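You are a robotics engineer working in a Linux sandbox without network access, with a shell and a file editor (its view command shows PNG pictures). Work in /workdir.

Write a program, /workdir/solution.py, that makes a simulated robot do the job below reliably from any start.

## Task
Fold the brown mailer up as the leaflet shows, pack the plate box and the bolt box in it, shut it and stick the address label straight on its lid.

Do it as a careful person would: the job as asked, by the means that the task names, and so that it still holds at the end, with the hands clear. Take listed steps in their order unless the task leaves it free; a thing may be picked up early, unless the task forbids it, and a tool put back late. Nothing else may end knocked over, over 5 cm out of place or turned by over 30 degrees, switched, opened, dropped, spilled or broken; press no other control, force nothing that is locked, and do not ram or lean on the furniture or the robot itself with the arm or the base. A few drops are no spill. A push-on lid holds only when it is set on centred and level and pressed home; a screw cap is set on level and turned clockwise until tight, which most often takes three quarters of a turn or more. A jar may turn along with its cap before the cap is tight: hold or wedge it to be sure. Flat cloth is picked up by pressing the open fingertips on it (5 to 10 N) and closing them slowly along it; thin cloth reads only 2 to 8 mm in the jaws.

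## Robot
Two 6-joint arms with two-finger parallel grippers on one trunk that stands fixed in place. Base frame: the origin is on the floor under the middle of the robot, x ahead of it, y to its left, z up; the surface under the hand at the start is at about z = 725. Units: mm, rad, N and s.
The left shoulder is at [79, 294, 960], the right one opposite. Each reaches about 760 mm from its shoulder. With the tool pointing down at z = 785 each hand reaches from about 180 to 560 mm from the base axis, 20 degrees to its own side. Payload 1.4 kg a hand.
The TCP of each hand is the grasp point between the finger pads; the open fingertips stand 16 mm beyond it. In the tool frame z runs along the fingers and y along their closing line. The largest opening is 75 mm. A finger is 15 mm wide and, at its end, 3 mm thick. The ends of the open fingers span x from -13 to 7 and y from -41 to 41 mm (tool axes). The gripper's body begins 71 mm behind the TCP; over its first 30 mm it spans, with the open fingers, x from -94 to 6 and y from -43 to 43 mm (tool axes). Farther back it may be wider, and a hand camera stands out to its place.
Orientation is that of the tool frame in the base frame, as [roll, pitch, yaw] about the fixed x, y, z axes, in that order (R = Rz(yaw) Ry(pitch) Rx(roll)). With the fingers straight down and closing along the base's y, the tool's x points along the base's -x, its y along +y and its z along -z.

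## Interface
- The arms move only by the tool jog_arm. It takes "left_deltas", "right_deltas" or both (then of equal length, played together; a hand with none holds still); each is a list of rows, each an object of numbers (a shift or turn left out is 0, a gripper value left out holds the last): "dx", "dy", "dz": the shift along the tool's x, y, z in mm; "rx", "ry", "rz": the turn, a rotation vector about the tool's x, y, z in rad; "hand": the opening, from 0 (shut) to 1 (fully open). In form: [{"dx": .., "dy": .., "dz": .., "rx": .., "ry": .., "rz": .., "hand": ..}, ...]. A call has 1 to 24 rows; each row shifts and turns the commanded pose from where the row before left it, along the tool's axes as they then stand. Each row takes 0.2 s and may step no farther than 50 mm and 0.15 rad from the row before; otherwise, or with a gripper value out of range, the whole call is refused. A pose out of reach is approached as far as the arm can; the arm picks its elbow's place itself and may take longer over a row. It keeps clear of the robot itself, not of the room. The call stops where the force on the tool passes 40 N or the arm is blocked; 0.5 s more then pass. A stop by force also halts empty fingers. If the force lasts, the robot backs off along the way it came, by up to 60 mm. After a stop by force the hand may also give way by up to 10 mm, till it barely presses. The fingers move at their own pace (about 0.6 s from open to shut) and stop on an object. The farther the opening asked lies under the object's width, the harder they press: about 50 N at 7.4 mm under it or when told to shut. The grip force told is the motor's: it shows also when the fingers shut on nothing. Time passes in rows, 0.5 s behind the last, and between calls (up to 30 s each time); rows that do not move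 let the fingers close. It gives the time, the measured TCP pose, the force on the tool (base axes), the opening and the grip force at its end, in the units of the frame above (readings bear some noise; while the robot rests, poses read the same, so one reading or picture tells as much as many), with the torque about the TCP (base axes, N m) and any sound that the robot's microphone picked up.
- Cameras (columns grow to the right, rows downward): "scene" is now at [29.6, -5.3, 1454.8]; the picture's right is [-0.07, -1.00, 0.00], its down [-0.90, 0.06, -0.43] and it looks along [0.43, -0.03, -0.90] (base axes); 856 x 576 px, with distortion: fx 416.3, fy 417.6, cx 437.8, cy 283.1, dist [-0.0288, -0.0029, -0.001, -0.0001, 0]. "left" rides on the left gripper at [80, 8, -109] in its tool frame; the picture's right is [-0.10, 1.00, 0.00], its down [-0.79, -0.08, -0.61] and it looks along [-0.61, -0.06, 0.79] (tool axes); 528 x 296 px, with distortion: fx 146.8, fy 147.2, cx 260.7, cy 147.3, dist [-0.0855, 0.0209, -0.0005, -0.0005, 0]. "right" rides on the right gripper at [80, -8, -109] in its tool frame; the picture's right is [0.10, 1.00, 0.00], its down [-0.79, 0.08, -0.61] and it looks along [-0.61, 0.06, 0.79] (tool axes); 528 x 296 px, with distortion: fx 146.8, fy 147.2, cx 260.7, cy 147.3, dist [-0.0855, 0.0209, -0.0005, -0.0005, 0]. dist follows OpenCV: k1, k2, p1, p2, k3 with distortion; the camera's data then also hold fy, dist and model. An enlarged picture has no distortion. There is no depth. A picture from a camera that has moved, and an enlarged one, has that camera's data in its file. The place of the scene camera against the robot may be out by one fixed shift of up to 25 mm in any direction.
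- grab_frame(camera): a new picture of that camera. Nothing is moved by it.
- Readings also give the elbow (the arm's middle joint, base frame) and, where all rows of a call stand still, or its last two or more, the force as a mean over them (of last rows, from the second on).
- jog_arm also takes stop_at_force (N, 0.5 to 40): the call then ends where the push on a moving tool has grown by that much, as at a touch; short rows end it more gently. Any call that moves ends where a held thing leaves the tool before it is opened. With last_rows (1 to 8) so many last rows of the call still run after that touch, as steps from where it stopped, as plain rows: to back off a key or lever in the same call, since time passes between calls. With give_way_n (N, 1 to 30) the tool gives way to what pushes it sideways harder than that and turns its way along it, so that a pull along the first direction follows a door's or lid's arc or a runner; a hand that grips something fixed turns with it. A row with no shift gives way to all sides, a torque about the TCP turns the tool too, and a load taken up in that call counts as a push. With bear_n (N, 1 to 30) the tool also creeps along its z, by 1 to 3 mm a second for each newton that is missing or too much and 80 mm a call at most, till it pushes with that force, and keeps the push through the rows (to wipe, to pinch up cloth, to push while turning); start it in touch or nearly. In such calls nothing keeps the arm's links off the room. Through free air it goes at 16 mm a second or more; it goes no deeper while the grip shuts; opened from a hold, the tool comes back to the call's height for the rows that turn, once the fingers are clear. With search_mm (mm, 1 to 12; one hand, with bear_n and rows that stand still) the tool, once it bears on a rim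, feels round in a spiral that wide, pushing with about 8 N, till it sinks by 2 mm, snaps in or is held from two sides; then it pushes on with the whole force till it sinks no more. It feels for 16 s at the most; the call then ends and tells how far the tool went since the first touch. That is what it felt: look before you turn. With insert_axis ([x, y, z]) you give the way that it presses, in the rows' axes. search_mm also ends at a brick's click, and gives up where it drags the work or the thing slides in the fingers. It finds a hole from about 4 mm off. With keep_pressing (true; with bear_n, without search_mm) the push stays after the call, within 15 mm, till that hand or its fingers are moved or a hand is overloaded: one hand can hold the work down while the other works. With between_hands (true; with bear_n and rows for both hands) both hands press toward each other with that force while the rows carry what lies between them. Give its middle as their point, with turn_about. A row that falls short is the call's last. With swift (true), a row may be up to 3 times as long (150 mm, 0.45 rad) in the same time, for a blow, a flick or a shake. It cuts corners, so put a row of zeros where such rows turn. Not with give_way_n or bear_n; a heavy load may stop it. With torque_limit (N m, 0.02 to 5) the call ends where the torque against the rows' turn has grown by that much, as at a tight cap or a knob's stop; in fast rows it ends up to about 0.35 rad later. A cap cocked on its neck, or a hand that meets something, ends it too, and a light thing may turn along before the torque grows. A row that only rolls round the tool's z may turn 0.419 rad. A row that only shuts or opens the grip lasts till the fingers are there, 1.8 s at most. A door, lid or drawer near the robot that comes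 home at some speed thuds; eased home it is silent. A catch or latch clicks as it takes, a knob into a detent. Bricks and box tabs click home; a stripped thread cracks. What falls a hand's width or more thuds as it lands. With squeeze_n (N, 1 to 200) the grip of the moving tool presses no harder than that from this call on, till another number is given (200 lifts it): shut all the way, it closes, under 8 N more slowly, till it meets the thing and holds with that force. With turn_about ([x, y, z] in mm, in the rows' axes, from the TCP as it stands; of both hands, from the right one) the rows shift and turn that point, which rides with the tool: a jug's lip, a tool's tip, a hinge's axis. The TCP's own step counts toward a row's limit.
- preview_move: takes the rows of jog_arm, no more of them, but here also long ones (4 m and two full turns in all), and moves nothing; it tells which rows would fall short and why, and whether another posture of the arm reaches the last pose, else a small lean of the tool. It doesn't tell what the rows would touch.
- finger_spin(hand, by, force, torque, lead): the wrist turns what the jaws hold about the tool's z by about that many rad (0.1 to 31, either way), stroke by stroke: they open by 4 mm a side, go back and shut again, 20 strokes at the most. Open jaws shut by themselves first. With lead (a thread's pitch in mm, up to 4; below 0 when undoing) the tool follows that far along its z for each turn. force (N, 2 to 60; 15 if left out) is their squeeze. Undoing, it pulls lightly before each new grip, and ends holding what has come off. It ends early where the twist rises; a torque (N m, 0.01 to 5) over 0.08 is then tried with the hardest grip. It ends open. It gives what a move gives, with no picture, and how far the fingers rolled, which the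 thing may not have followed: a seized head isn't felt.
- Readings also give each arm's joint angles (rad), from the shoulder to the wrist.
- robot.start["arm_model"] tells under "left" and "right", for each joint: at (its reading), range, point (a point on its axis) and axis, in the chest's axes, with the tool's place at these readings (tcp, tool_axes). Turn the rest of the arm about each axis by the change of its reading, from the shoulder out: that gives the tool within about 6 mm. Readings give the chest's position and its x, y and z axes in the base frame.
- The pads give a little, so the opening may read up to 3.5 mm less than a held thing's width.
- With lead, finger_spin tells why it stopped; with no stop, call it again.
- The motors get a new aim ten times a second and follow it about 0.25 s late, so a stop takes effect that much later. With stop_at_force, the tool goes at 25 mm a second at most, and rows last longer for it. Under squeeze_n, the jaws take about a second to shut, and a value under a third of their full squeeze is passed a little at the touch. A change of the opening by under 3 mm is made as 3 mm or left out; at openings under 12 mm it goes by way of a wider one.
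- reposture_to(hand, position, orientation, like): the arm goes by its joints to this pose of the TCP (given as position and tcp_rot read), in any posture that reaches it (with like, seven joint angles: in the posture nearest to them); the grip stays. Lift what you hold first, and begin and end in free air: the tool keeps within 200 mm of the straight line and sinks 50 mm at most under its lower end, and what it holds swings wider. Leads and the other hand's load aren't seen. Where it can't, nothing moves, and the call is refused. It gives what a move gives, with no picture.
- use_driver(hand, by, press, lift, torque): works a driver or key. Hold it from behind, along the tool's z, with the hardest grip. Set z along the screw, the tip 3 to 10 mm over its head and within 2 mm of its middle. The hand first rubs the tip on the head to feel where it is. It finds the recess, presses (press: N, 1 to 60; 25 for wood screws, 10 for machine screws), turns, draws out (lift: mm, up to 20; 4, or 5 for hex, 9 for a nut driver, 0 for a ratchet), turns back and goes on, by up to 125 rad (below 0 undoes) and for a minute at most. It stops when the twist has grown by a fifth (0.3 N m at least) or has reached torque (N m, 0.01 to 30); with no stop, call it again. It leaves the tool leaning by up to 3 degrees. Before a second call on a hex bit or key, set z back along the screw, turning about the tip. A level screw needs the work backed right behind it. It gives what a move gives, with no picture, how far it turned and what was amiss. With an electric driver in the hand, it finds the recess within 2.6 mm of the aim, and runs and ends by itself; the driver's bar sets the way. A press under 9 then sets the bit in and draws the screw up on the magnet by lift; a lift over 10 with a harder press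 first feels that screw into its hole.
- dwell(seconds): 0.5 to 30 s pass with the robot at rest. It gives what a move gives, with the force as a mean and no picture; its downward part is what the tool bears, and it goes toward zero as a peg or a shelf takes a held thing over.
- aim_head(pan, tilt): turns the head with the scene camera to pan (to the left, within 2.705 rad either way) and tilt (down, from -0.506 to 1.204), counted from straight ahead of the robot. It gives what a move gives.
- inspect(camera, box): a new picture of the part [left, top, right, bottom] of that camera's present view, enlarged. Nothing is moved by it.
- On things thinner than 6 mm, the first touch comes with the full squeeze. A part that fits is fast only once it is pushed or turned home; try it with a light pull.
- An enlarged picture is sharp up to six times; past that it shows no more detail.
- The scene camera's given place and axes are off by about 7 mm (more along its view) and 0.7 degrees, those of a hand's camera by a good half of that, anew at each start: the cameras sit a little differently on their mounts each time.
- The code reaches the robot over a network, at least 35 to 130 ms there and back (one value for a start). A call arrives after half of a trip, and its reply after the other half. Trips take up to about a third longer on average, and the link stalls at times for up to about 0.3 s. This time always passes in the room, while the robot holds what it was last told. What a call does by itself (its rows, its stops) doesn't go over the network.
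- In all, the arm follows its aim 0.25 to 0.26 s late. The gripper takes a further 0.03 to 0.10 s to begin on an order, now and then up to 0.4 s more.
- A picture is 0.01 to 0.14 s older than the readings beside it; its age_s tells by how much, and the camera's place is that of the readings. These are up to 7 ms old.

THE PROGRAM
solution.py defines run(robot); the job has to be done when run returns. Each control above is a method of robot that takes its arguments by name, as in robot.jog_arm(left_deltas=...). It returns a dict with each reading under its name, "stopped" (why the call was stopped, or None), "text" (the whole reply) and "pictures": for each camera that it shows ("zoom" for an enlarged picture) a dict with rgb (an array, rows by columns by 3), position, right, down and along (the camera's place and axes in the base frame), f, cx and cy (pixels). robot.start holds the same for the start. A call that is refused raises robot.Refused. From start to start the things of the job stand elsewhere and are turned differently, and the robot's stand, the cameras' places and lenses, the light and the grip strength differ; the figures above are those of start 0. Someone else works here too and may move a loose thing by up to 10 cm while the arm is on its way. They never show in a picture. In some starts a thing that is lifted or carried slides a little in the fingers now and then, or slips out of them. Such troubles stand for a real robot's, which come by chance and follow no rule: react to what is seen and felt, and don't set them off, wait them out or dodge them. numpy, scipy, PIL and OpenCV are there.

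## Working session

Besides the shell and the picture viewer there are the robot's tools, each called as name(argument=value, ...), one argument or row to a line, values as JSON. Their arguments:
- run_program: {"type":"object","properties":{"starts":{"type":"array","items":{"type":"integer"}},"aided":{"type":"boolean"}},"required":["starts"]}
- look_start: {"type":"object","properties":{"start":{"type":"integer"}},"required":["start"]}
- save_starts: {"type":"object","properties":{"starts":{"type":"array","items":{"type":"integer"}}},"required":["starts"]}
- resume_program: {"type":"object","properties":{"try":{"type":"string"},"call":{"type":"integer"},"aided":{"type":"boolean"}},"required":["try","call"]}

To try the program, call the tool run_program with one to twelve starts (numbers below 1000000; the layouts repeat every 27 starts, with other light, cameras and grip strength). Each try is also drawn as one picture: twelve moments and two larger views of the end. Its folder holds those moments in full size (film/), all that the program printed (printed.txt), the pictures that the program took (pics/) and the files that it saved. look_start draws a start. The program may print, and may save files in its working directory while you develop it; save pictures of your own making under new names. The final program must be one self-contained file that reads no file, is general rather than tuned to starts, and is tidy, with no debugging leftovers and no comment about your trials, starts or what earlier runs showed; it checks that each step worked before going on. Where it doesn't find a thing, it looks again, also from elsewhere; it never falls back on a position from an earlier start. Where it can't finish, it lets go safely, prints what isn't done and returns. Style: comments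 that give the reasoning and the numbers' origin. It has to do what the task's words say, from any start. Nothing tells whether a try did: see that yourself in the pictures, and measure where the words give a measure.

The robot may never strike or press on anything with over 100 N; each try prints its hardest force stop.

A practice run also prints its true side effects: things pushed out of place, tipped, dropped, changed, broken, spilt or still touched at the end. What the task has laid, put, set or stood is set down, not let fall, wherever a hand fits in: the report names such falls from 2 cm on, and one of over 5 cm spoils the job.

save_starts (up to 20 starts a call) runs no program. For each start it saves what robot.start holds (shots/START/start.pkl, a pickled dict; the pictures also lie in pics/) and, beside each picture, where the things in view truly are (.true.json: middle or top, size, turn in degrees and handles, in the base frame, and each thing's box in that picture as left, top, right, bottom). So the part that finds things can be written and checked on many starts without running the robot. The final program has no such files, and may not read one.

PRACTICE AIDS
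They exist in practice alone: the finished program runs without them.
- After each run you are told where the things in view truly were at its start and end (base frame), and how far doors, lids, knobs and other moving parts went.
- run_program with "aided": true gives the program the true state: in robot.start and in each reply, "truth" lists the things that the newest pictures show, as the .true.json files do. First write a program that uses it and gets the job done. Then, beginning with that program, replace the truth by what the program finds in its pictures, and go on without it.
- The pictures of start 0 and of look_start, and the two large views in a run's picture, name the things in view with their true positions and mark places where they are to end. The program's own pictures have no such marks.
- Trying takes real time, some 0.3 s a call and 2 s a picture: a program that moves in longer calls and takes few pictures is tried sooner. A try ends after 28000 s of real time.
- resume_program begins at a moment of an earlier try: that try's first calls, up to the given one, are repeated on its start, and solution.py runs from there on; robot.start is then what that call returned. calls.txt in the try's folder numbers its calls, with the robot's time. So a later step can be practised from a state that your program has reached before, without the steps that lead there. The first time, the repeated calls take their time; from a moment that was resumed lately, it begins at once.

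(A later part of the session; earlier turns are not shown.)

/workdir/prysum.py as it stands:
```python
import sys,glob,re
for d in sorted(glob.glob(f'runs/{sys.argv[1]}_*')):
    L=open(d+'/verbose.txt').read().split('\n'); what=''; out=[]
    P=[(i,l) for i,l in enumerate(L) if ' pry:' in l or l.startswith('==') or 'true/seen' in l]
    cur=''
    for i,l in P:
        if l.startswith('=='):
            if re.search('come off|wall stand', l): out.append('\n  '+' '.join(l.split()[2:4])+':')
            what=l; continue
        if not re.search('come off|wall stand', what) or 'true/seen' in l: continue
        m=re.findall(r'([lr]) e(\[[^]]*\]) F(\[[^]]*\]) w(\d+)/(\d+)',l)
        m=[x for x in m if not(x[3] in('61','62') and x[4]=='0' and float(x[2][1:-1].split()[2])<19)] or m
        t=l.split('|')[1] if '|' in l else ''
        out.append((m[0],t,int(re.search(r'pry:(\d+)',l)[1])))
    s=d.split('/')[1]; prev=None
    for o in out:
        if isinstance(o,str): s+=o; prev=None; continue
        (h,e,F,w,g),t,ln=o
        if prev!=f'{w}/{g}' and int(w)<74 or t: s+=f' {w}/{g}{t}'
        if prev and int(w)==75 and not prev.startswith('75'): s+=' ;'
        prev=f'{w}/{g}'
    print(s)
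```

```bash
cd /workdir && ./S 125 && python3 prysum.py 125
```

```text
125_start1 | B@197s:the flap does not come up ; R:438s right side come off th ; B@438s:the flap does not come up ; R:544s right side come off th ; B@651s:the flap does not come up ; R:819s front wall stand ; B@819s:the flap does not come up ; R:981s front wall stand ; B@1570s:the side wall is not between the fingers ; R:1634s left side wall locked ; B@1634s:the side wall is not between the fingers ; R:1694s left side wall locked ; B@1694s:the side wall is not between the fingers ; R:1767s left side wall locked ; B@1767s:stopped in row 4 (right hand): the force on the tool passed  ; CRASH GiveUp('the left side wall is not locked') run:2831 persist:2518 <lambda>:2830 fold_side:2583 ensure:2503 ; SNAP 15 1848s crash: Louter=54 Ltop=4 Lwing=16 Rinner=34 Rwing=7 | [440.0, 23.0, 726.0] yaw -93 tilt 0 | plate [-418 -75 9] -82.0 t0 | bolt [-218 149 8] -13.0 t0 | addre [349 -95 74] 1.0 t0 ; END real 2771s cpu 170s sim 1848s calls 928
125_start2 | B@118s:the flap does not come up ; R:290s left side come off the ; B@290s:the flap does not come up ; R:408s left side come off the ; B@408s:the flap does not come up ; R:526s left side come off the ; B@526s:the flap does not come up ; CRASH GiveUp('the left side does not come off the table') run:2831 persist:2518 fold_walls:2563 ensure:2503 ; SNAP 0 642s crash: Linner=34 | [510.0, 16.0, 726.0] yaw -68 tilt 0 | plate [-344 16 9] -47.0 t0 | bolt [-402 201 8] -30.0 t0 | addre [ 157 -262 74] -49.0 t0 ; END real 1078s cpu 39s sim 642s calls 314
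125_start3 | B@126s:stopped in row 6 (right hand): the force on the tool passed  ; B@126s:the flap does not come up ; R:461s left side come off the ; B@461s:the flap does not come up ; R:612s left side come off the ; B@734s:the flap does not come up ; R:934s right side come off th ; B@934s:the flap does not come up ; R:1038s right side come off th ; B@1038s:the flap does not come up ; R:1142s right side come off th ; B@1142s:the flap does not come up ; CRASH GiveUp('the right side does not come off the table') run:2831 persist:2518 fold_walls:2563 ensure:2503 ; SNAP 1 1247s crash: Linner=36 Rinner=38 | [366.0, 1.0, 726.0] yaw -89 tilt 0 | plate [-359 -18 9] -79.0 t0 | bolt [-206 178 8] -89.0 t0 | addre [396 -59 74] -25.0 t0 ; END real 1889s cpu 92s sim 1247s calls 660
125_start4 | B@346s:the flap does not come up ; R:598s right side come off th ; B@598s:the flap does not come up ; R:717s right side come off th ; B@717s:the flap does not come up ; R:836s right side come off th ; B@836s:the flap does not come up ; CRASH GiveUp('the right side does not come off the table') run:2831 persist:2518 fold_walls:2563 ensure:2503 ; SNAP 1 954s crash: Linner=24 | [392.0, 209.0, 727.0] yaw -66 tilt 0 | plate [-192 142 8] 82.0 t0 | bolt [-313 260 7] -70.0 t0 | addre [ 340 -188 73] 4.0 t0 ; END real 1546s cpu 68s sim 954s calls 465
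125_start6 | B@112s:stopped in row 5 (right hand): the force on the tool passed  ; B@818s:stopped in row 2 (left hand): the force on the tool passed i ; R:912s front wall stand ; B@912s:stopped in row 1 (left hand): the force on the tool passed i ; R:971s front wall stand ; B@1220s:the flap does not come up ; R:1430s back wall stand ; B@1430s:the flap does not come up ; R:1618s back wall stand ; B@1986s:the side wall is not between the fingers ; R:2075s left side wall locked ; B@2075s:the side wall is not between the fingers ; R:2144s left side wall locked ; B@2144s:the side wall is not between the fingers ; R:2211s left side wall locked ; B@2460s:the side wall is not between the fingers ; R:2518s right side wall locked ; B@2518s:the mailer is out of reach ; B@2518s:the mailer is out of reach ; B@2518s:the mailer is out of reach ; B@2518s:the mailer is out of reach ; B@2518s:the mailer is out of reach ; B@2518s:the mailer is out of reach ; B@2518s:the mailer is out of reach ; B@2518s:the mailer is out of reach ; B@2518s:the mailer is out of reach ; B@2518s:the mailer is out of reach ; B@2518s:the mailer is out of reach ; B@2518s:the mailer is out of reach ; B@2518s:the side wall is not between the fingers ; R:2606s right side wall locked ; B@2606s:the mailer is out of reach ; B@2606s:the mailer is out of reach ; B@2606s:the mailer is out of reach ; B@2606s:the mailer is out of reach ; B@2606s:the side wall is not between the fingers ; R:2684s right side wall locked ; B@2684s:the mailer is out of reach ; B@2684s:the mailer is out of reach ; B@2684s:the mailer is out of reach ; B@2684s:stopped in row 2 (left hand): the force on the tool passed i ; CRASH GiveUp('the right side wall is not locked') run:2831 persist:2518 <lambda>:2830 fold_side:2583 ensure:2503 ; SNAP 25 2737s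 crash: Lwing=5 back=88 front=88 lid=-2 | [393.0, 195.0, 726.0] yaw -78 tilt 0 | plate [-233 9 9] -43.0 t0 | bolt [-161 142 8] -34.0 t0 | addre [ 448 -177 74] 9.0 t0 ; END real 4116s cpu 324s sim 2737s calls 1354
125_start8 | B@1190s:the side wall is not between the fingers ; R:1269s right side wall locked ; B@1269s:there is no room ; R:1577s right side wall locked ; B@1577s:there is no room ; R:1897s right side wall locked ; B@1897s:there is no room ; CRASH GiveUp('the right side wall is not locked') run:2831 persist:2518 <lambda>:2830 fold_side:2583 ensure:2503 ; SNAP 17 2214s crash: Lwing=16 Rfe=82 back=89 front=88 | [413.0, 217.0, 726.0] yaw -92 tilt 0 | plate [-333 7 9] -57.0 t0 | bolt [-269 156 8] 86.0 t0 | addre [383 71 74] -22.0 t0 ; END real 3071s cpu 258s sim 2214s calls 1110
125_start13 | B@:a pose is out of reach ; B@:a pose is out of reach ; B@:a pose is out of reach ; B@:a pose is out of reach ; CRASH GiveUp('an arm is stuck') run:2831 persist:2522 recover:2475 ; SNAP 0 174s crash: | [486.0, 255.0, 727.0] yaw -89 tilt 0 | plate [-347 -181 8] -9.0 t0 | bolt [-318 38 7] 31.0 t0 | addre [441 -71 73] 36.0 t0 ; END real 138s cpu 11s sim 174s calls 112
125_start14 | B@164s:the flap does not come up ; R:319s right side come off th ; B@319s:the flap does not come up ; R:436s right side come off th ; B@436s:the flap does not come up ; R:552s right side come off th ; B@552s:the flap does not come up ; CRASH GiveUp('the right side does not come off the table') run:2831 persist:2518 fold_walls:2563 ensure:2503 ; SNAP 1 668s crash: Linner=16 Rinner=38 | [398.0, 161.0, 727.0] yaw -85 tilt 0 | plate [-298 -65 8] 88.0 t0 | bolt [-250 169 7] -21.0 t0 | addre [381 -33 73] 9.0 t0 ; END real 1161s cpu 45s sim 668s calls 334
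125_start20 | B@114s:the flap does not come up ; R:284s left side come off the ; B@284s:the flap does not come up ; R:388s left side come off the ; B@459s:the flap does not come up ; R:630s right side come off th ; B@630s:the flap does not come up ; R:734s right side come off th ; B@734s:the flap does not come up ; R:838s right side come off th ; B@838s:the flap does not come up ; CRASH GiveUp('the right side does not come off the table') run:2831 persist:2518 fold_walls:2563 ensure:2503 ; SNAP 1 943s crash: Linner=34 Rinner=36 | [384.0, -45.0, 726.0] yaw -91 tilt 0 | plate [-458 10 9] -62.0 t0 | bolt [-240 217 8] -57.0 t0 | addre [ 372 -100 74] -10.0 t0 ; END real 1502s cpu 62s sim 943s calls 503
125_start22 | B@1094s:the mailer has been moved ; R:1161s plate box packed ; B@1161s:the box is not between the fingers ; R:1212s plate box packed ; SNAP 28 1711s done: Ltop=83 Lwing=89 Rinner=98 Rtop=81 back=91 front=89 lid=91 tuck=89 | [444.0, 54.0, 726.0] yaw -66 tilt 0 | addre [ 0 -7 63] -2.0 t2 ; END real 2876s cpu 200s sim 1711s calls 889
125_start25 | B@456s:the flap does not come up ; R:704s back wall stand ; B@1008s:stopped in row 2 (right hand): the force on the tool passed  ; R:1080s left side wall locked ; B@1295s:stopped in row 1 (right hand): the arm was blocked; the comm ; R:1388s right side wall locked ; B@1388s:the mailer is out of reach ; B@1388s:the mailer is out of reach ; B@1388s:stopped in row 5 (right hand): the force on the tool passed  ; R:1481s right side wall locked ; B@1481s:the mailer has been moved ; B@1481s:the mailer has been moved ; B@1481s:the mailer has been moved ; B@1481s:the mailer has been moved ; B@1481s:the mailer has been moved ; B@1481s:the mailer has been moved ; B@1481s:the mailer has been moved ; B@1481s:the mailer has been moved ;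 B@1481s:the mailer has been moved ; B@1481s:the mailer has been moved ; B@1481s:the mailer has been moved ; CRASH GiveUp('the mailer is not to be seen') run:2831 persist:2518 <lambda>:2830 fold_side:2583 ensure:2506 <lambda>:2583 close_side:2029 roll_side:19 ; SNAP 17 1690s crash: Rinner=41 Rwing=11 | [498.0, -86.0, 726.0] yaw -140 tilt 0 | plate [-379 -540 9] 9.0 t0 | bolt [-336 -257 8] -43.0 t0 | addre [ 67 186 74] 67.0 t0 ; END real 2722s cpu 214s sim 1690s calls 825
125_start26 | B@117s:the flap does not come up ; R:327s left side come off the ; B@327s:the flap does not come up ; R:436s left side come off the ; B@496s:stopped in row 1 (right hand): the arm was blocked (hand on  ; R:591s right side come off th ; B@591s:the flap does not come up ; R:730s right side come off th ; B@730s:the flap does not come up ; R:851s right side come off th ; B@851s:stopped in row 1 (right hand): the arm was blocked (hand on  ; CRASH GiveUp('the right side does not come off the table') run:2831 persist:2518 fold_walls:2563 ensure:2503 ; SNAP 1 941s crash: Linner=37 | [408.0, 197.0, 726.0] yaw -83 tilt 0 | plate [-400 -91 9] -26.0 t0 | bolt [-229 132 8] 48.0 t0 | addre [401 1 74] -5.0 t0 ; END real 1510s cpu 62s sim 941s calls 484
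125_start1
  left side: 64/13 56/0 Linner=18 ; 64/11 57/3 Linner=65 Ltop=2 75/0 Linner=29 Ltop=0 ;
  right side: 64/11 57/0 Rinner=18 ; 63/10 56/0 Rinner=26 62/6 58/0 Rinner=58 Rtop=11 75/0 Rinner=28 Rtop=1 ; 63/6 56/0 Rinner=66 Rtop=12 75/0 Rinner=31 Rtop=1 ; 62/4 56/0 Rinner=67 Rtop=10 75/0 Rinner=33 Rtop=1 ;
  right side: 75/0 Rtop=0 62/4 56/0 Rinner=64 Rtop=10 75/0 Rinner=33 Rtop=1 ; 62/4 56/0 Rinner=68 Rtop=10 75/0 Rinner=34 Rtop=1 ; 62/4 57/0 Rinner=63 Rtop=7 74/0 Rinner=34 Rtop=1 62/6 58/0 Rinner=64 Rtop=9 75/0 Rinner=34 Rtop=1 ; 62/4 56/0 Rinner=64 Rtop=8 75/0 Rinner=34 Rtop=1 ;
  right side: 62/4 Rtop=0 56/0 Rinner=64 Rtop=9 75/0 Rinner=34 Rtop=1 ; 62/4 56/0 Rinner=68 Rtop=10 75/0 Rinner=35 Rtop=1 ; 62/5 56/0 Rinner=63 Rtop=8 75/0 Rinner=35 Rtop=1 ; 63/5 56/0 Rinner=67 Rtop=10 74/0 Rinner=35 Rtop=1 62/3 58/6 Rinner=66 74/0 Rinner=35
  front wall: 65/14 58/0 ; 65/17 58/0 ; 63/4 59/0 front=6 ; 64/8 62/10 front=29 74/0 front=8 ; 64/5 60/1 front=52 74/0 front=22 63/5 58/0 front=64 75/0 front=29 ;
  front wall: 63/3 59/1 front=51 74/0 front=30 ; 63/6 58/0 front=60 75/0 front=30 ; 63/3 60/5 front=45 75/0 front=30 ; 63/3 58/0 front=66 75/0 front=32 ; 64/6 58/0 front=73 75/0 front=35 ; 63/5 58/0 front=67 75/0 front=35 ;
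  front wall:
  back wall: 72/0 58/15 52/0 Rwing=28 72/0 Rwing=8 57/12 51/0 Rwing=53 M[356 6 726]-115 73/0 Rwing=23
125_start13
125_start14
  left side: 63/12 58/2 Linner=43 Ltop=2 75/0 Linner=16 Ltop=-0 ;
  right side: 64/14 58/0 Rinner=44 Rtop=2 74/0 Rinner=17 Rtop=-0 63/5 58/0 Rinner=60 Rtop=5 75/0 Rinner=26 Rtop=0 ; 62/5 57/0 Rinner=59 75/0 Rinner=27 ; 62/2 56/0 Rinner=64 Rtop=12 75/0 Rinner=30 Rtop=1 ; 62/4 58/0 Rinner=61 Rtop=10 75/0 Rinner=30 Rtop=1 ;
  right side: 62/5 57/0 Rinner=64 Rtop=11 74/0 Rinner=31 Rtop=1 ; 62/4 58/0 Rinner=67 Rtop=11 75/0 Rinner=33 Rtop=1 ; 62/4 57/0 Rinner=62 Rtop=4 75/0 Rinner=34 Rtop=0 ; 62/4 56/0 Rinner=69 Rtop=10 75/0 Rinner=35 Rtop=1 ; 62/4 56/0 Rinner=66 Rtop=9 75/0 Rinner=35 Rtop=1 ;
  right side: 62/3 56/0 Rinner=66 Rtop=9 75/0 Rinner=35 Rtop=1 ; 62/6 56/0 Rinner=70 Rtop=10 75/0 Rinner=36 Rtop=1 ; 62/5 58/0 Rinner=64 Rtop=8 75/0 Rinner=36 Rtop=1 ; 63/6 57/0 Rinner=68 Rtop=9 75/0 Rinner=37 Rtop=1 ; 63/5 57/0 Rinner=68 Rtop=9 74/0 Rinner=37 Rtop=1
  right side: 62/6 58/0 Rinner=69 Rtop=6 75/0 Rinner=38 Rtop=1 ; 62/5 56/0 Rinner=72 Rtop=9 75/0 Rinner=38 Rtop=1 ; 62/4 58/0 Rinner=65 Rtop=8 75/0 Rinner=38 Rtop=1 ; 63/5 57/0 Rinner=70 Rtop=9 74/0 Rinner=38 Rtop=1 ; 62/5 58/0 Rinner=70 Rtop=9 75/0 Rinner=38 Rtop=1 ;
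125_start2
  left side: 63/10 59/1 Linner=43 Ltop=2 75/0 Linner=16 Ltop=-0 ; 64/12 58/0 Linner=60 Ltop=4 75/0 Linner=27 Ltop=0 ; 62/3 58/0 Linner=58 74/0 Linner=29 63/5 57/0 Linner=64 Ltop=11 74/0 Linner=30 Ltop=1 62/7 58/0 Linner=62 Ltop=10 75/0 Linner=31 Ltop=1 ;
  left side: 62/2 56/0 Linner=63 Ltop=9 75/0 Linner=32 Ltop=0 ; 62/4 56/0 Linner=66 Ltop=11 75/0 Linner=33 Ltop=1 ; 62/4 Linner=31 58/1 Linner=53 74/0 Linner=32 63/5 57/0 Linner=65 Ltop=10 74/0 Linner=34 Ltop=1 ; 62/3 58/0 Linner=62 75/0 Linner=34 ;
  left side: 62/3 57/0 Linner=63 75/0 Linner=33 ; 62/4 56/0 Linner=67 Ltop=10 75/0 Linner=34 Ltop=1 ; 63/7 Linner=28 Ltop=-1 58/0 Linner=56 75/0 Linner=34 ; 62/3 56/0 Linner=64 Ltop=8 75/0 Linner=34 Ltop=0 ; 62/2 56/0 Linner=64 Ltop=8 75/0 Linner=34 Ltop=0 ;
  left side: 62/3 57/0 Linner=63 75/0 Linner=34 ; 62/2 58/0 Linner=63 Ltop=9 75/0 Linner=34 Ltop=1 ; 62/5 Linner=32 Ltop=-0 58/0 Linner=61 74/0 Linner=34 62/3 57/0 Linner=64 Ltop=9 75/0 Linner=34 Ltop=1 ; 62/3 56/0 Linner=63 Ltop=8 75/0 Linner=34 Ltop=0 ;
125_start20
  left side: 64/12 57/0 Linner=18 ; 75/0 Linner=15 64/14 58/0 Linner=59 Ltop=4 75/0 Linner=26 Ltop=0 ; 62/3 56/0 Linner=62 Ltop=12 75/0 Linner=28 Ltop=1 ; 62/4 56/0 Linner=64 Ltop=12 74/0 Linner=30 Ltop=1 62/3 57/0 Linner=63 Ltop=11 75/0 Linner=31 Ltop=1 ;
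  left side: 62/4 56/0 Linner=62 Ltop=10 75/0 Linner=32 Ltop=1 ; 62/4 57/0 Linner=68 Ltop=11 74/0 Linner=34 Ltop=1 ; 62/4 58/0 Linner=60 Ltop=8 75/0 Linner=34 Ltop=1 ; 62/4 57/0 Linner=66 Ltop=10 74/0 Linner=34 Ltop=1 ; 61/3 58/0 Linner=61 Ltop=8 75/0 Linner=34 Ltop=1 ;
  left side: 62/4 57/0 Linner=63 Ltop=9 75/0 Linner=34 Ltop=1 ; 63/5 57/0 Linner=67 Ltop=10 74/0 Linner=35 Ltop=1 62/5 58/6 Linner=64 75/0 Linner=35 ;
  right side: 64/11 57/0 Rinner=18 ; 64/13 57/0 Rinner=60 Rtop=6 75/0 Rinner=27 Rtop=0 ; 62/5 57/0 Rinner=60 Rtop=9 75/0 Rinner=29 Rtop=1 ; 62/4 56/0 Rinner=64 Rtop=12 75/0 Rinner=30 Rtop=1 ; 63/7 56/0 Rinner=64 Rtop=11 75/0 Rinner=32 Rtop=1 ;
  right side: 62/3 56/0 Rinner=63 Rtop=11 75/0 Rinner=32 Rtop=1 ; 62/5 56/0 Rinner=68 Rtop=11 75/0 Rinner=34 Rtop=1 ; 63/6 57/0 Rinner=63 Rtop=8 75/0 Rinner=34 Rtop=1 ; 62/5 56/0 Rinner=66 Rtop=10 75/0 Rinner=34 Rtop=1 ; 62/4 57/0 Rinner=63 Rtop=8 75/0 Rinner=34 Rtop=1 ;
  right side: 62/6 56/0 Rinner=65 Rtop=10 75/0 Rinner=34 Rtop=1 ; 63/5 57/0 Rinner=68 Rtop=10 75/0 Rinner=36 Rtop=1 ; 63/7 57/0 Rinner=63 Rtop=6 75/0 Rinner=36 Rtop=1 ; 62/5 56/0 Rinner=65 Rtop=9 75/0 Rinner=36 Rtop=1 ; 63/6 57/0 Rinner=65 Rtop=9 75/0 Rinner=36 Rtop=1 ;
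  right side: 62/4 57/0 Rinner=64 Rtop=9 74/0 Rinner=36 Rtop=1 ; 63/5 57/0 Rinner=69 Rtop=10 75/0 Rinner=36 Rtop=1 ; 62/6 57/0 Rinner=63 Rtop=6 75/0 Rinner=36 Rtop=1 ; 63/6 57/0 Rinner=66 Rtop=9 75/0 Rinner=36 Rtop=1 ; 62/5 58/0 Rinner=62 Rtop=8 75/0 Rinner=36 Rtop=1 ;
125_start22
  left side: 64/11 59/6 Linner=44 Ltop=2 75/0 Linner=17 Ltop=-0 ;
  right side: 61/2 59/5 Rinner=44 Rtop=2 75/0 Rinner=16 Rtop=-0 ;
  front wall: 65/13 58/0 ; 65/12 61/7 front=26 M[428 36 726]-80 75/0 front=7 ; 65/12 60/4 front=49 75/0 front=20 ;
  back wall: 72/0 57/12 52/0 Rwing=25 73/0 Rwing=6 73/1 57/12 51/0 Rwing=50 73/0 Rwing=21
125_start25
  left side: 64/11 59/6 Linner=44 Ltop=2 75/0 Linner=17 Ltop=-0 ;
  right side: 64/10 56/0 Rinner=10 ; 63/9 59/5 Rinner=56 Rtop=2 75/0 Rinner=24 Rtop=0 ;
  front wall: 65/13 62/10 front=26 74/0 front=6 ; 64/7 60/3 front=50 74/0 front=20
  back wall: 72/0 57/14 52/1 Rwing=26 73/0 Rwing=7 56/3 51/0 Rwing=52 72/0 Rwing=21 55/3 50/0 Rwing=68 72/0 Rwing=32 55/2 51/0 Rwing=114 72/0 Rwing=56 55/2 51/0 Rwing=115 72/0 Rwing=60 56/1 50/0 Rwing=115 72/0 Rwing=62
  back wall: 57/11 53/6 Lwing=26 72/0 Lwing=7 72/1 72/0 58/12 52/0 Lwing=52 72/0 Lwing=22
125_start26
  left side: 64/11 56/0 Linner=18 75/0 Linner=15 ; 64/14 57/0 Linner=27 ; 62/6 58/0 Linner=59 Ltop=9 75/0 Linner=29 Ltop=1 ; 63/4 56/0 Linner=62 Ltop=12 75/0 Linner=30 Ltop=1 ; 62/4 58/0 Linner=60 Ltop=10 75/0 Linner=31 Ltop=1 ;
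  left side: 63/6 56/0 Linner=64 Ltop=11 75/0 Linner=32 Ltop=1 ; 63/6 56/0 Linner=67 Ltop=11 75/0 Linner=34 Ltop=1 ; 63/6 57/0 Linner=63 Ltop=6 75/0 Linner=34 Ltop=1 ; 62/7 58/0 Linner=64 Ltop=10 75/0 Linner=34 Ltop=1 ; 63/5 56/0 Linner=65 Ltop=10 75/0 Linner=34 Ltop=1 ;
  left side: 63/7 58/0 Linner=64 Ltop=9 75/0 Linner=34 Ltop=1 ; 62/6 57/3 Linner=75 75/0 Linner=37 ;
  right side:
  right side: 64/12 59/0 Rinner=44 74/0 Rinner=17 ; 65/14 58/0 Rinner=23 M[406 195 726]-83 ; 63/7 56/0 Rinner=62 Rtop=13 75/0 Rinner=28 Rtop=1 ; 63/6 56/0 Rinner=67 Rtop=12 75/0 Rinner=31 Rtop=1 ; 63/5 56/0 Rinner=65 Rtop=10 75/0 Rinner=32 Rtop=1 ;
  right side: 75/0 Rtop=0 63/4 Rinner=29 56/0 Rinner=67 Rtop=11 75/0 Rinner=33 Rtop=1 ; 63/6 56/0 Rinner=70 Rtop=11 75/0 Rinner=35 Rtop=1 ; 63/6 57/0 Rinner=64 75/0 Rinner=35 ; 63/7 56/0 Rinner=68 Rtop=10 75/0 Rinner=36 Rtop=1 ; 63/6 56/0 Rinner=70 Rtop=10 75/0 Rinner=37 Rtop=1 ;
  right side: 75/0 Rtop=-0 63/6 56/0 Rinner=69 Rtop=9 75/0 Rinner=37 Rtop=1 ; 63/7 56/0 Rinner=72 Rtop=10 75/0 Rinner=38 Rtop=1 ;
125_start3
  left side: 64/13 58/0 Linner=17 ; 64/13 57/0 Linner=26 ; 62/3 58/0 Linner=58 Ltop=10 75/0 Linner=28 Ltop=1 ; 63/4 Linner=30 56/0 Linner=66 Ltop=12 74/0 Linner=31 Ltop=1 62/4 58/0 Linner=63 Ltop=10 74/0 Linner=32 Ltop=1
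  left side: 63/5 56/0 Linner=64 Ltop=10 75/0 Linner=32 Ltop=1 ; 62/5 58/0 Linner=65 Ltop=10 75/0 Linner=33 Ltop=1 ; 62/6 58/0 Linner=59 Ltop=6 75/0 Linner=33 Ltop=0 ; 63/4 56/0 Linner=66 Ltop=10 75/0 Linner=34 Ltop=1 ; 62/4 58/0 Linner=64 75/0 Linner=34 ;
  left side: 63/5 56/0 Linner=64 Ltop=9 75/0 Linner=34 Ltop=1 ; 62/4 56/0 Linner=66 Ltop=10 75/0 Linner=35 Ltop=1 ; 62/4 56/0 ; 63/5 56/0 Linner=68 Ltop=10 75/0 Linner=36 Ltop=1 ; 62/4 57/4 Linner=70 75/0 Linner=37 ;
  right side: 64/10 56/0 Rinner=18 63/12 58/0 Rinner=60 Rtop=6 75/0 Rinner=26 Rtop=0 ; 62/3 57/0 Rinner=61 Rtop=5 75/0 Rinner=29 Rtop=0 ; 62/4 56/0 Rinner=62 Rtop=11 75/0 Rinner=30 Rtop=1 ; 62/4 56/0 Rinner=62 Rtop=10 75/0 Rinner=31 Rtop=1 ;
  right side: 62/4 56/0 Rinner=65 Rtop=11 75/0 Rinner=33 Rtop=1 ; 63/5 56/0 Rinner=68 Rtop=11 75/0 Rinner=34 Rtop=1 ; 63/5 57/0 Rinner=63 Rtop=7 75/0 Rinner=34 Rtop=1 ; 62/4 56/0 Rinner=67 Rtop=10 75/0 Rinner=35 Rtop=1 ; 62/4 56/0 Rinner=65 Rtop=9 75/0 Rinner=35 Rtop=1 ;
  right side: 62/5 56/0 Rinner=66 Rtop=10 75/0 Rinner=35 Rtop=1 ; 62/4 56/0 Rinner=70 Rtop=10 75/0 Rinner=37 Rtop=1 ; 62/4 58/0 Rinner=61 Rtop=5 75/0 Rinner=37 Rtop=0 ; 62/4 56/0 Rinner=69 Rtop=10 75/0 Rinner=37 Rtop=1 ; 62/4 56/0 Rinner=64 Rtop=8 75/0 Rinner=37 Rtop=1 ;
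  right side: 62/3 56/0 Rinner=64 Rtop=8 75/0 Rinner=37 Rtop=1 ; 62/4 56/0 Rinner=70 Rtop=10 75/0 Rinner=37 Rtop=1 ; 62/4 58/0 Rinner=60 Rtop=6 75/0 Rinner=38 Rtop=0 ; 62/1 56/0 Rinner=71 Rtop=9 75/0 Rinner=38 Rtop=1 ; 63/5 56/0 Rinner=65 Rtop=8 75/0 Rinner=38 Rtop=1 ;
125_start4
  left side: 63/9 57/0 Linner=17 ; 63/8 58/0 Linner=58 Ltop=6 75/0 Linner=25 Ltop=0 ; 63/9 Linner=22 58/5 Linner=49 75/0 Linner=25 ;
  right side: 64/14 59/0 Rinner=42 Rtop=2 75/0 Rinner=16 Rtop=-0 ; 64/11 59/0 Rinner=57 Rtop=6 74/0 Rinner=25 Rtop=0 62/3 57/0 Rinner=63 Rtop=12 74/0 Rinner=28 Rtop=1 63/6 57/0 Rinner=68 Rtop=12 74/0 Rinner=31 Rtop=1 62/2 56/0 Rinner=66 Rtop=10 75/0 Rinner=32 Rtop=1 ;
  right side: 62/2 56/0 Rinner=66 Rtop=10 75/0 Rinner=33 Rtop=1 ; 62/4 56/0 Rinner=69 Rtop=11 75/0 Rinner=34 Rtop=1 ; 62/7 58/0 Rinner=65 Rtop=9 75/0 Rinner=34 Rtop=1 ; 63/5 57/0 Rinner=68 Rtop=10 74/0 Rinner=35 Rtop=1 62/5 56/0 Rinner=68 Rtop=10 75/0 Rinner=35 Rtop=1 ;
  right side: 62/4 57/0 Rinner=68 Rtop=10 74/0 Rinner=36 Rtop=1 63/6 57/0 Rinner=71 Rtop=10 74/0 Rinner=37 Rtop=1 63/6 56/0 Rinner=67 Rtop=9 74/0 Rinner=37 Rtop=1 63/5 57/0 Rinner=70 Rtop=9 75/0 Rinner=37 Rtop=1 ; 62/4 58/0 Rinner=68 Rtop=9 75/0 Rinner=37 Rtop=1 ;
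  right side: 61/1 58/0 Rinner=67 Rtop=9 75/0 Rinner=37 Rtop=1 ; 62/0 56/0 Rinner=74 Rtop=10 75/0 Rinner=38 Rtop=1 ; 62/3 57/0 Rinner=68 Rtop=8 75/0 Rinner=38 Rtop=1 ; 62/4 56/0 Rinner=71 Rtop=9 75/0 Rinner=39 Rtop=1 ; 62/4 58/0 Rinner=68 Rtop=8 75/0 Rinner=39 Rtop=1 ;
125_start6
  left side: 63/5 57/0 Linner=17 ; 64/12 56/0 Linner=28 ; 62/2 57/0 Linner=60 Ltop=8 75/0 Linner=29 Ltop=1 ; 62/1 56/0 Linner=60 Ltop=10 74/0 Linner=30 Ltop=1 62/1 58/7 Linner=55 75/0 Linner=30 ;
  right side: 64/11 58/0 Rinner=43 Rtop=2 74/0 Rinner=16 Rtop=-0 63/9 58/2 Rinner=59 Rtop=5 74/0 Rinner=26 Rtop=0
  front wall: 65/12 58/0
  front wall: 65/12 58/0
  front wall: 64/11 58/0 M[493 47 726]-54 ; 64/9 58/0 ; 64/6 61/9 front=24 75/0 front=5 ; 64/5 58/0 front=18 ; 63/3 60/3 front=51 Rfe=-6 75/0 front=22 Rfe=-1 ;
  back wall: 72/0 72/1 72/0 55/2 52/0 Rwing=26 73/0 Rwing=7 57/11 52/0 Rwing=33 73/0 Rwing=11 56/3 50/0 Rwing=56 72/0 Rwing=24 56/2 51/0 Rwing=69 73/0 Rwing=32 56/2 51/0 Rwing=116 72/0 Rwing=51 55/1 50/0 Rwing=116 72/0 Rwing=56
  back wall: 72/0 72/1 56/1 52/0 Rwing=105 73/0 Rwing=61 55/2 51/0 Rwing=106 73/1 Rwing=61 73/0 56/2 52/0 Rwing=106 72/0 Rwing=61 55/1 52/0 Rwing=106 72/0 Rwing=61 55/2 51/0 Rwing=106 72/0 Rwing=61
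  back wall: 58/14 52/3 Lwing=26 72/0 Lwing=7 57/11 52/0 Lwing=53 73/0 Lwing=22
125_start8
  left side: 63/10 59/5 Linner=44 Ltop=2 75/0 Linner=17 Ltop=-0 ;
  right side: 63/13 57/10 Rinner=45 75/0 Rinner=13 ;
  front wall: 64/11 58/0 ; 64/13 58/0 ; 64/5 58/0 ; 65/10 58/0 M[415 200 726]-100 ; 63/6 61/10 front=25 74/0 front=6 ; ; 64/5 60/4 front=47 75/0 front=19 ;
  back wall: 72/0 57/12 52/0 Rwing=26 72/0 Rwing=6 57/11 51/0 Rwing=50 72/0 Rwing=20
```

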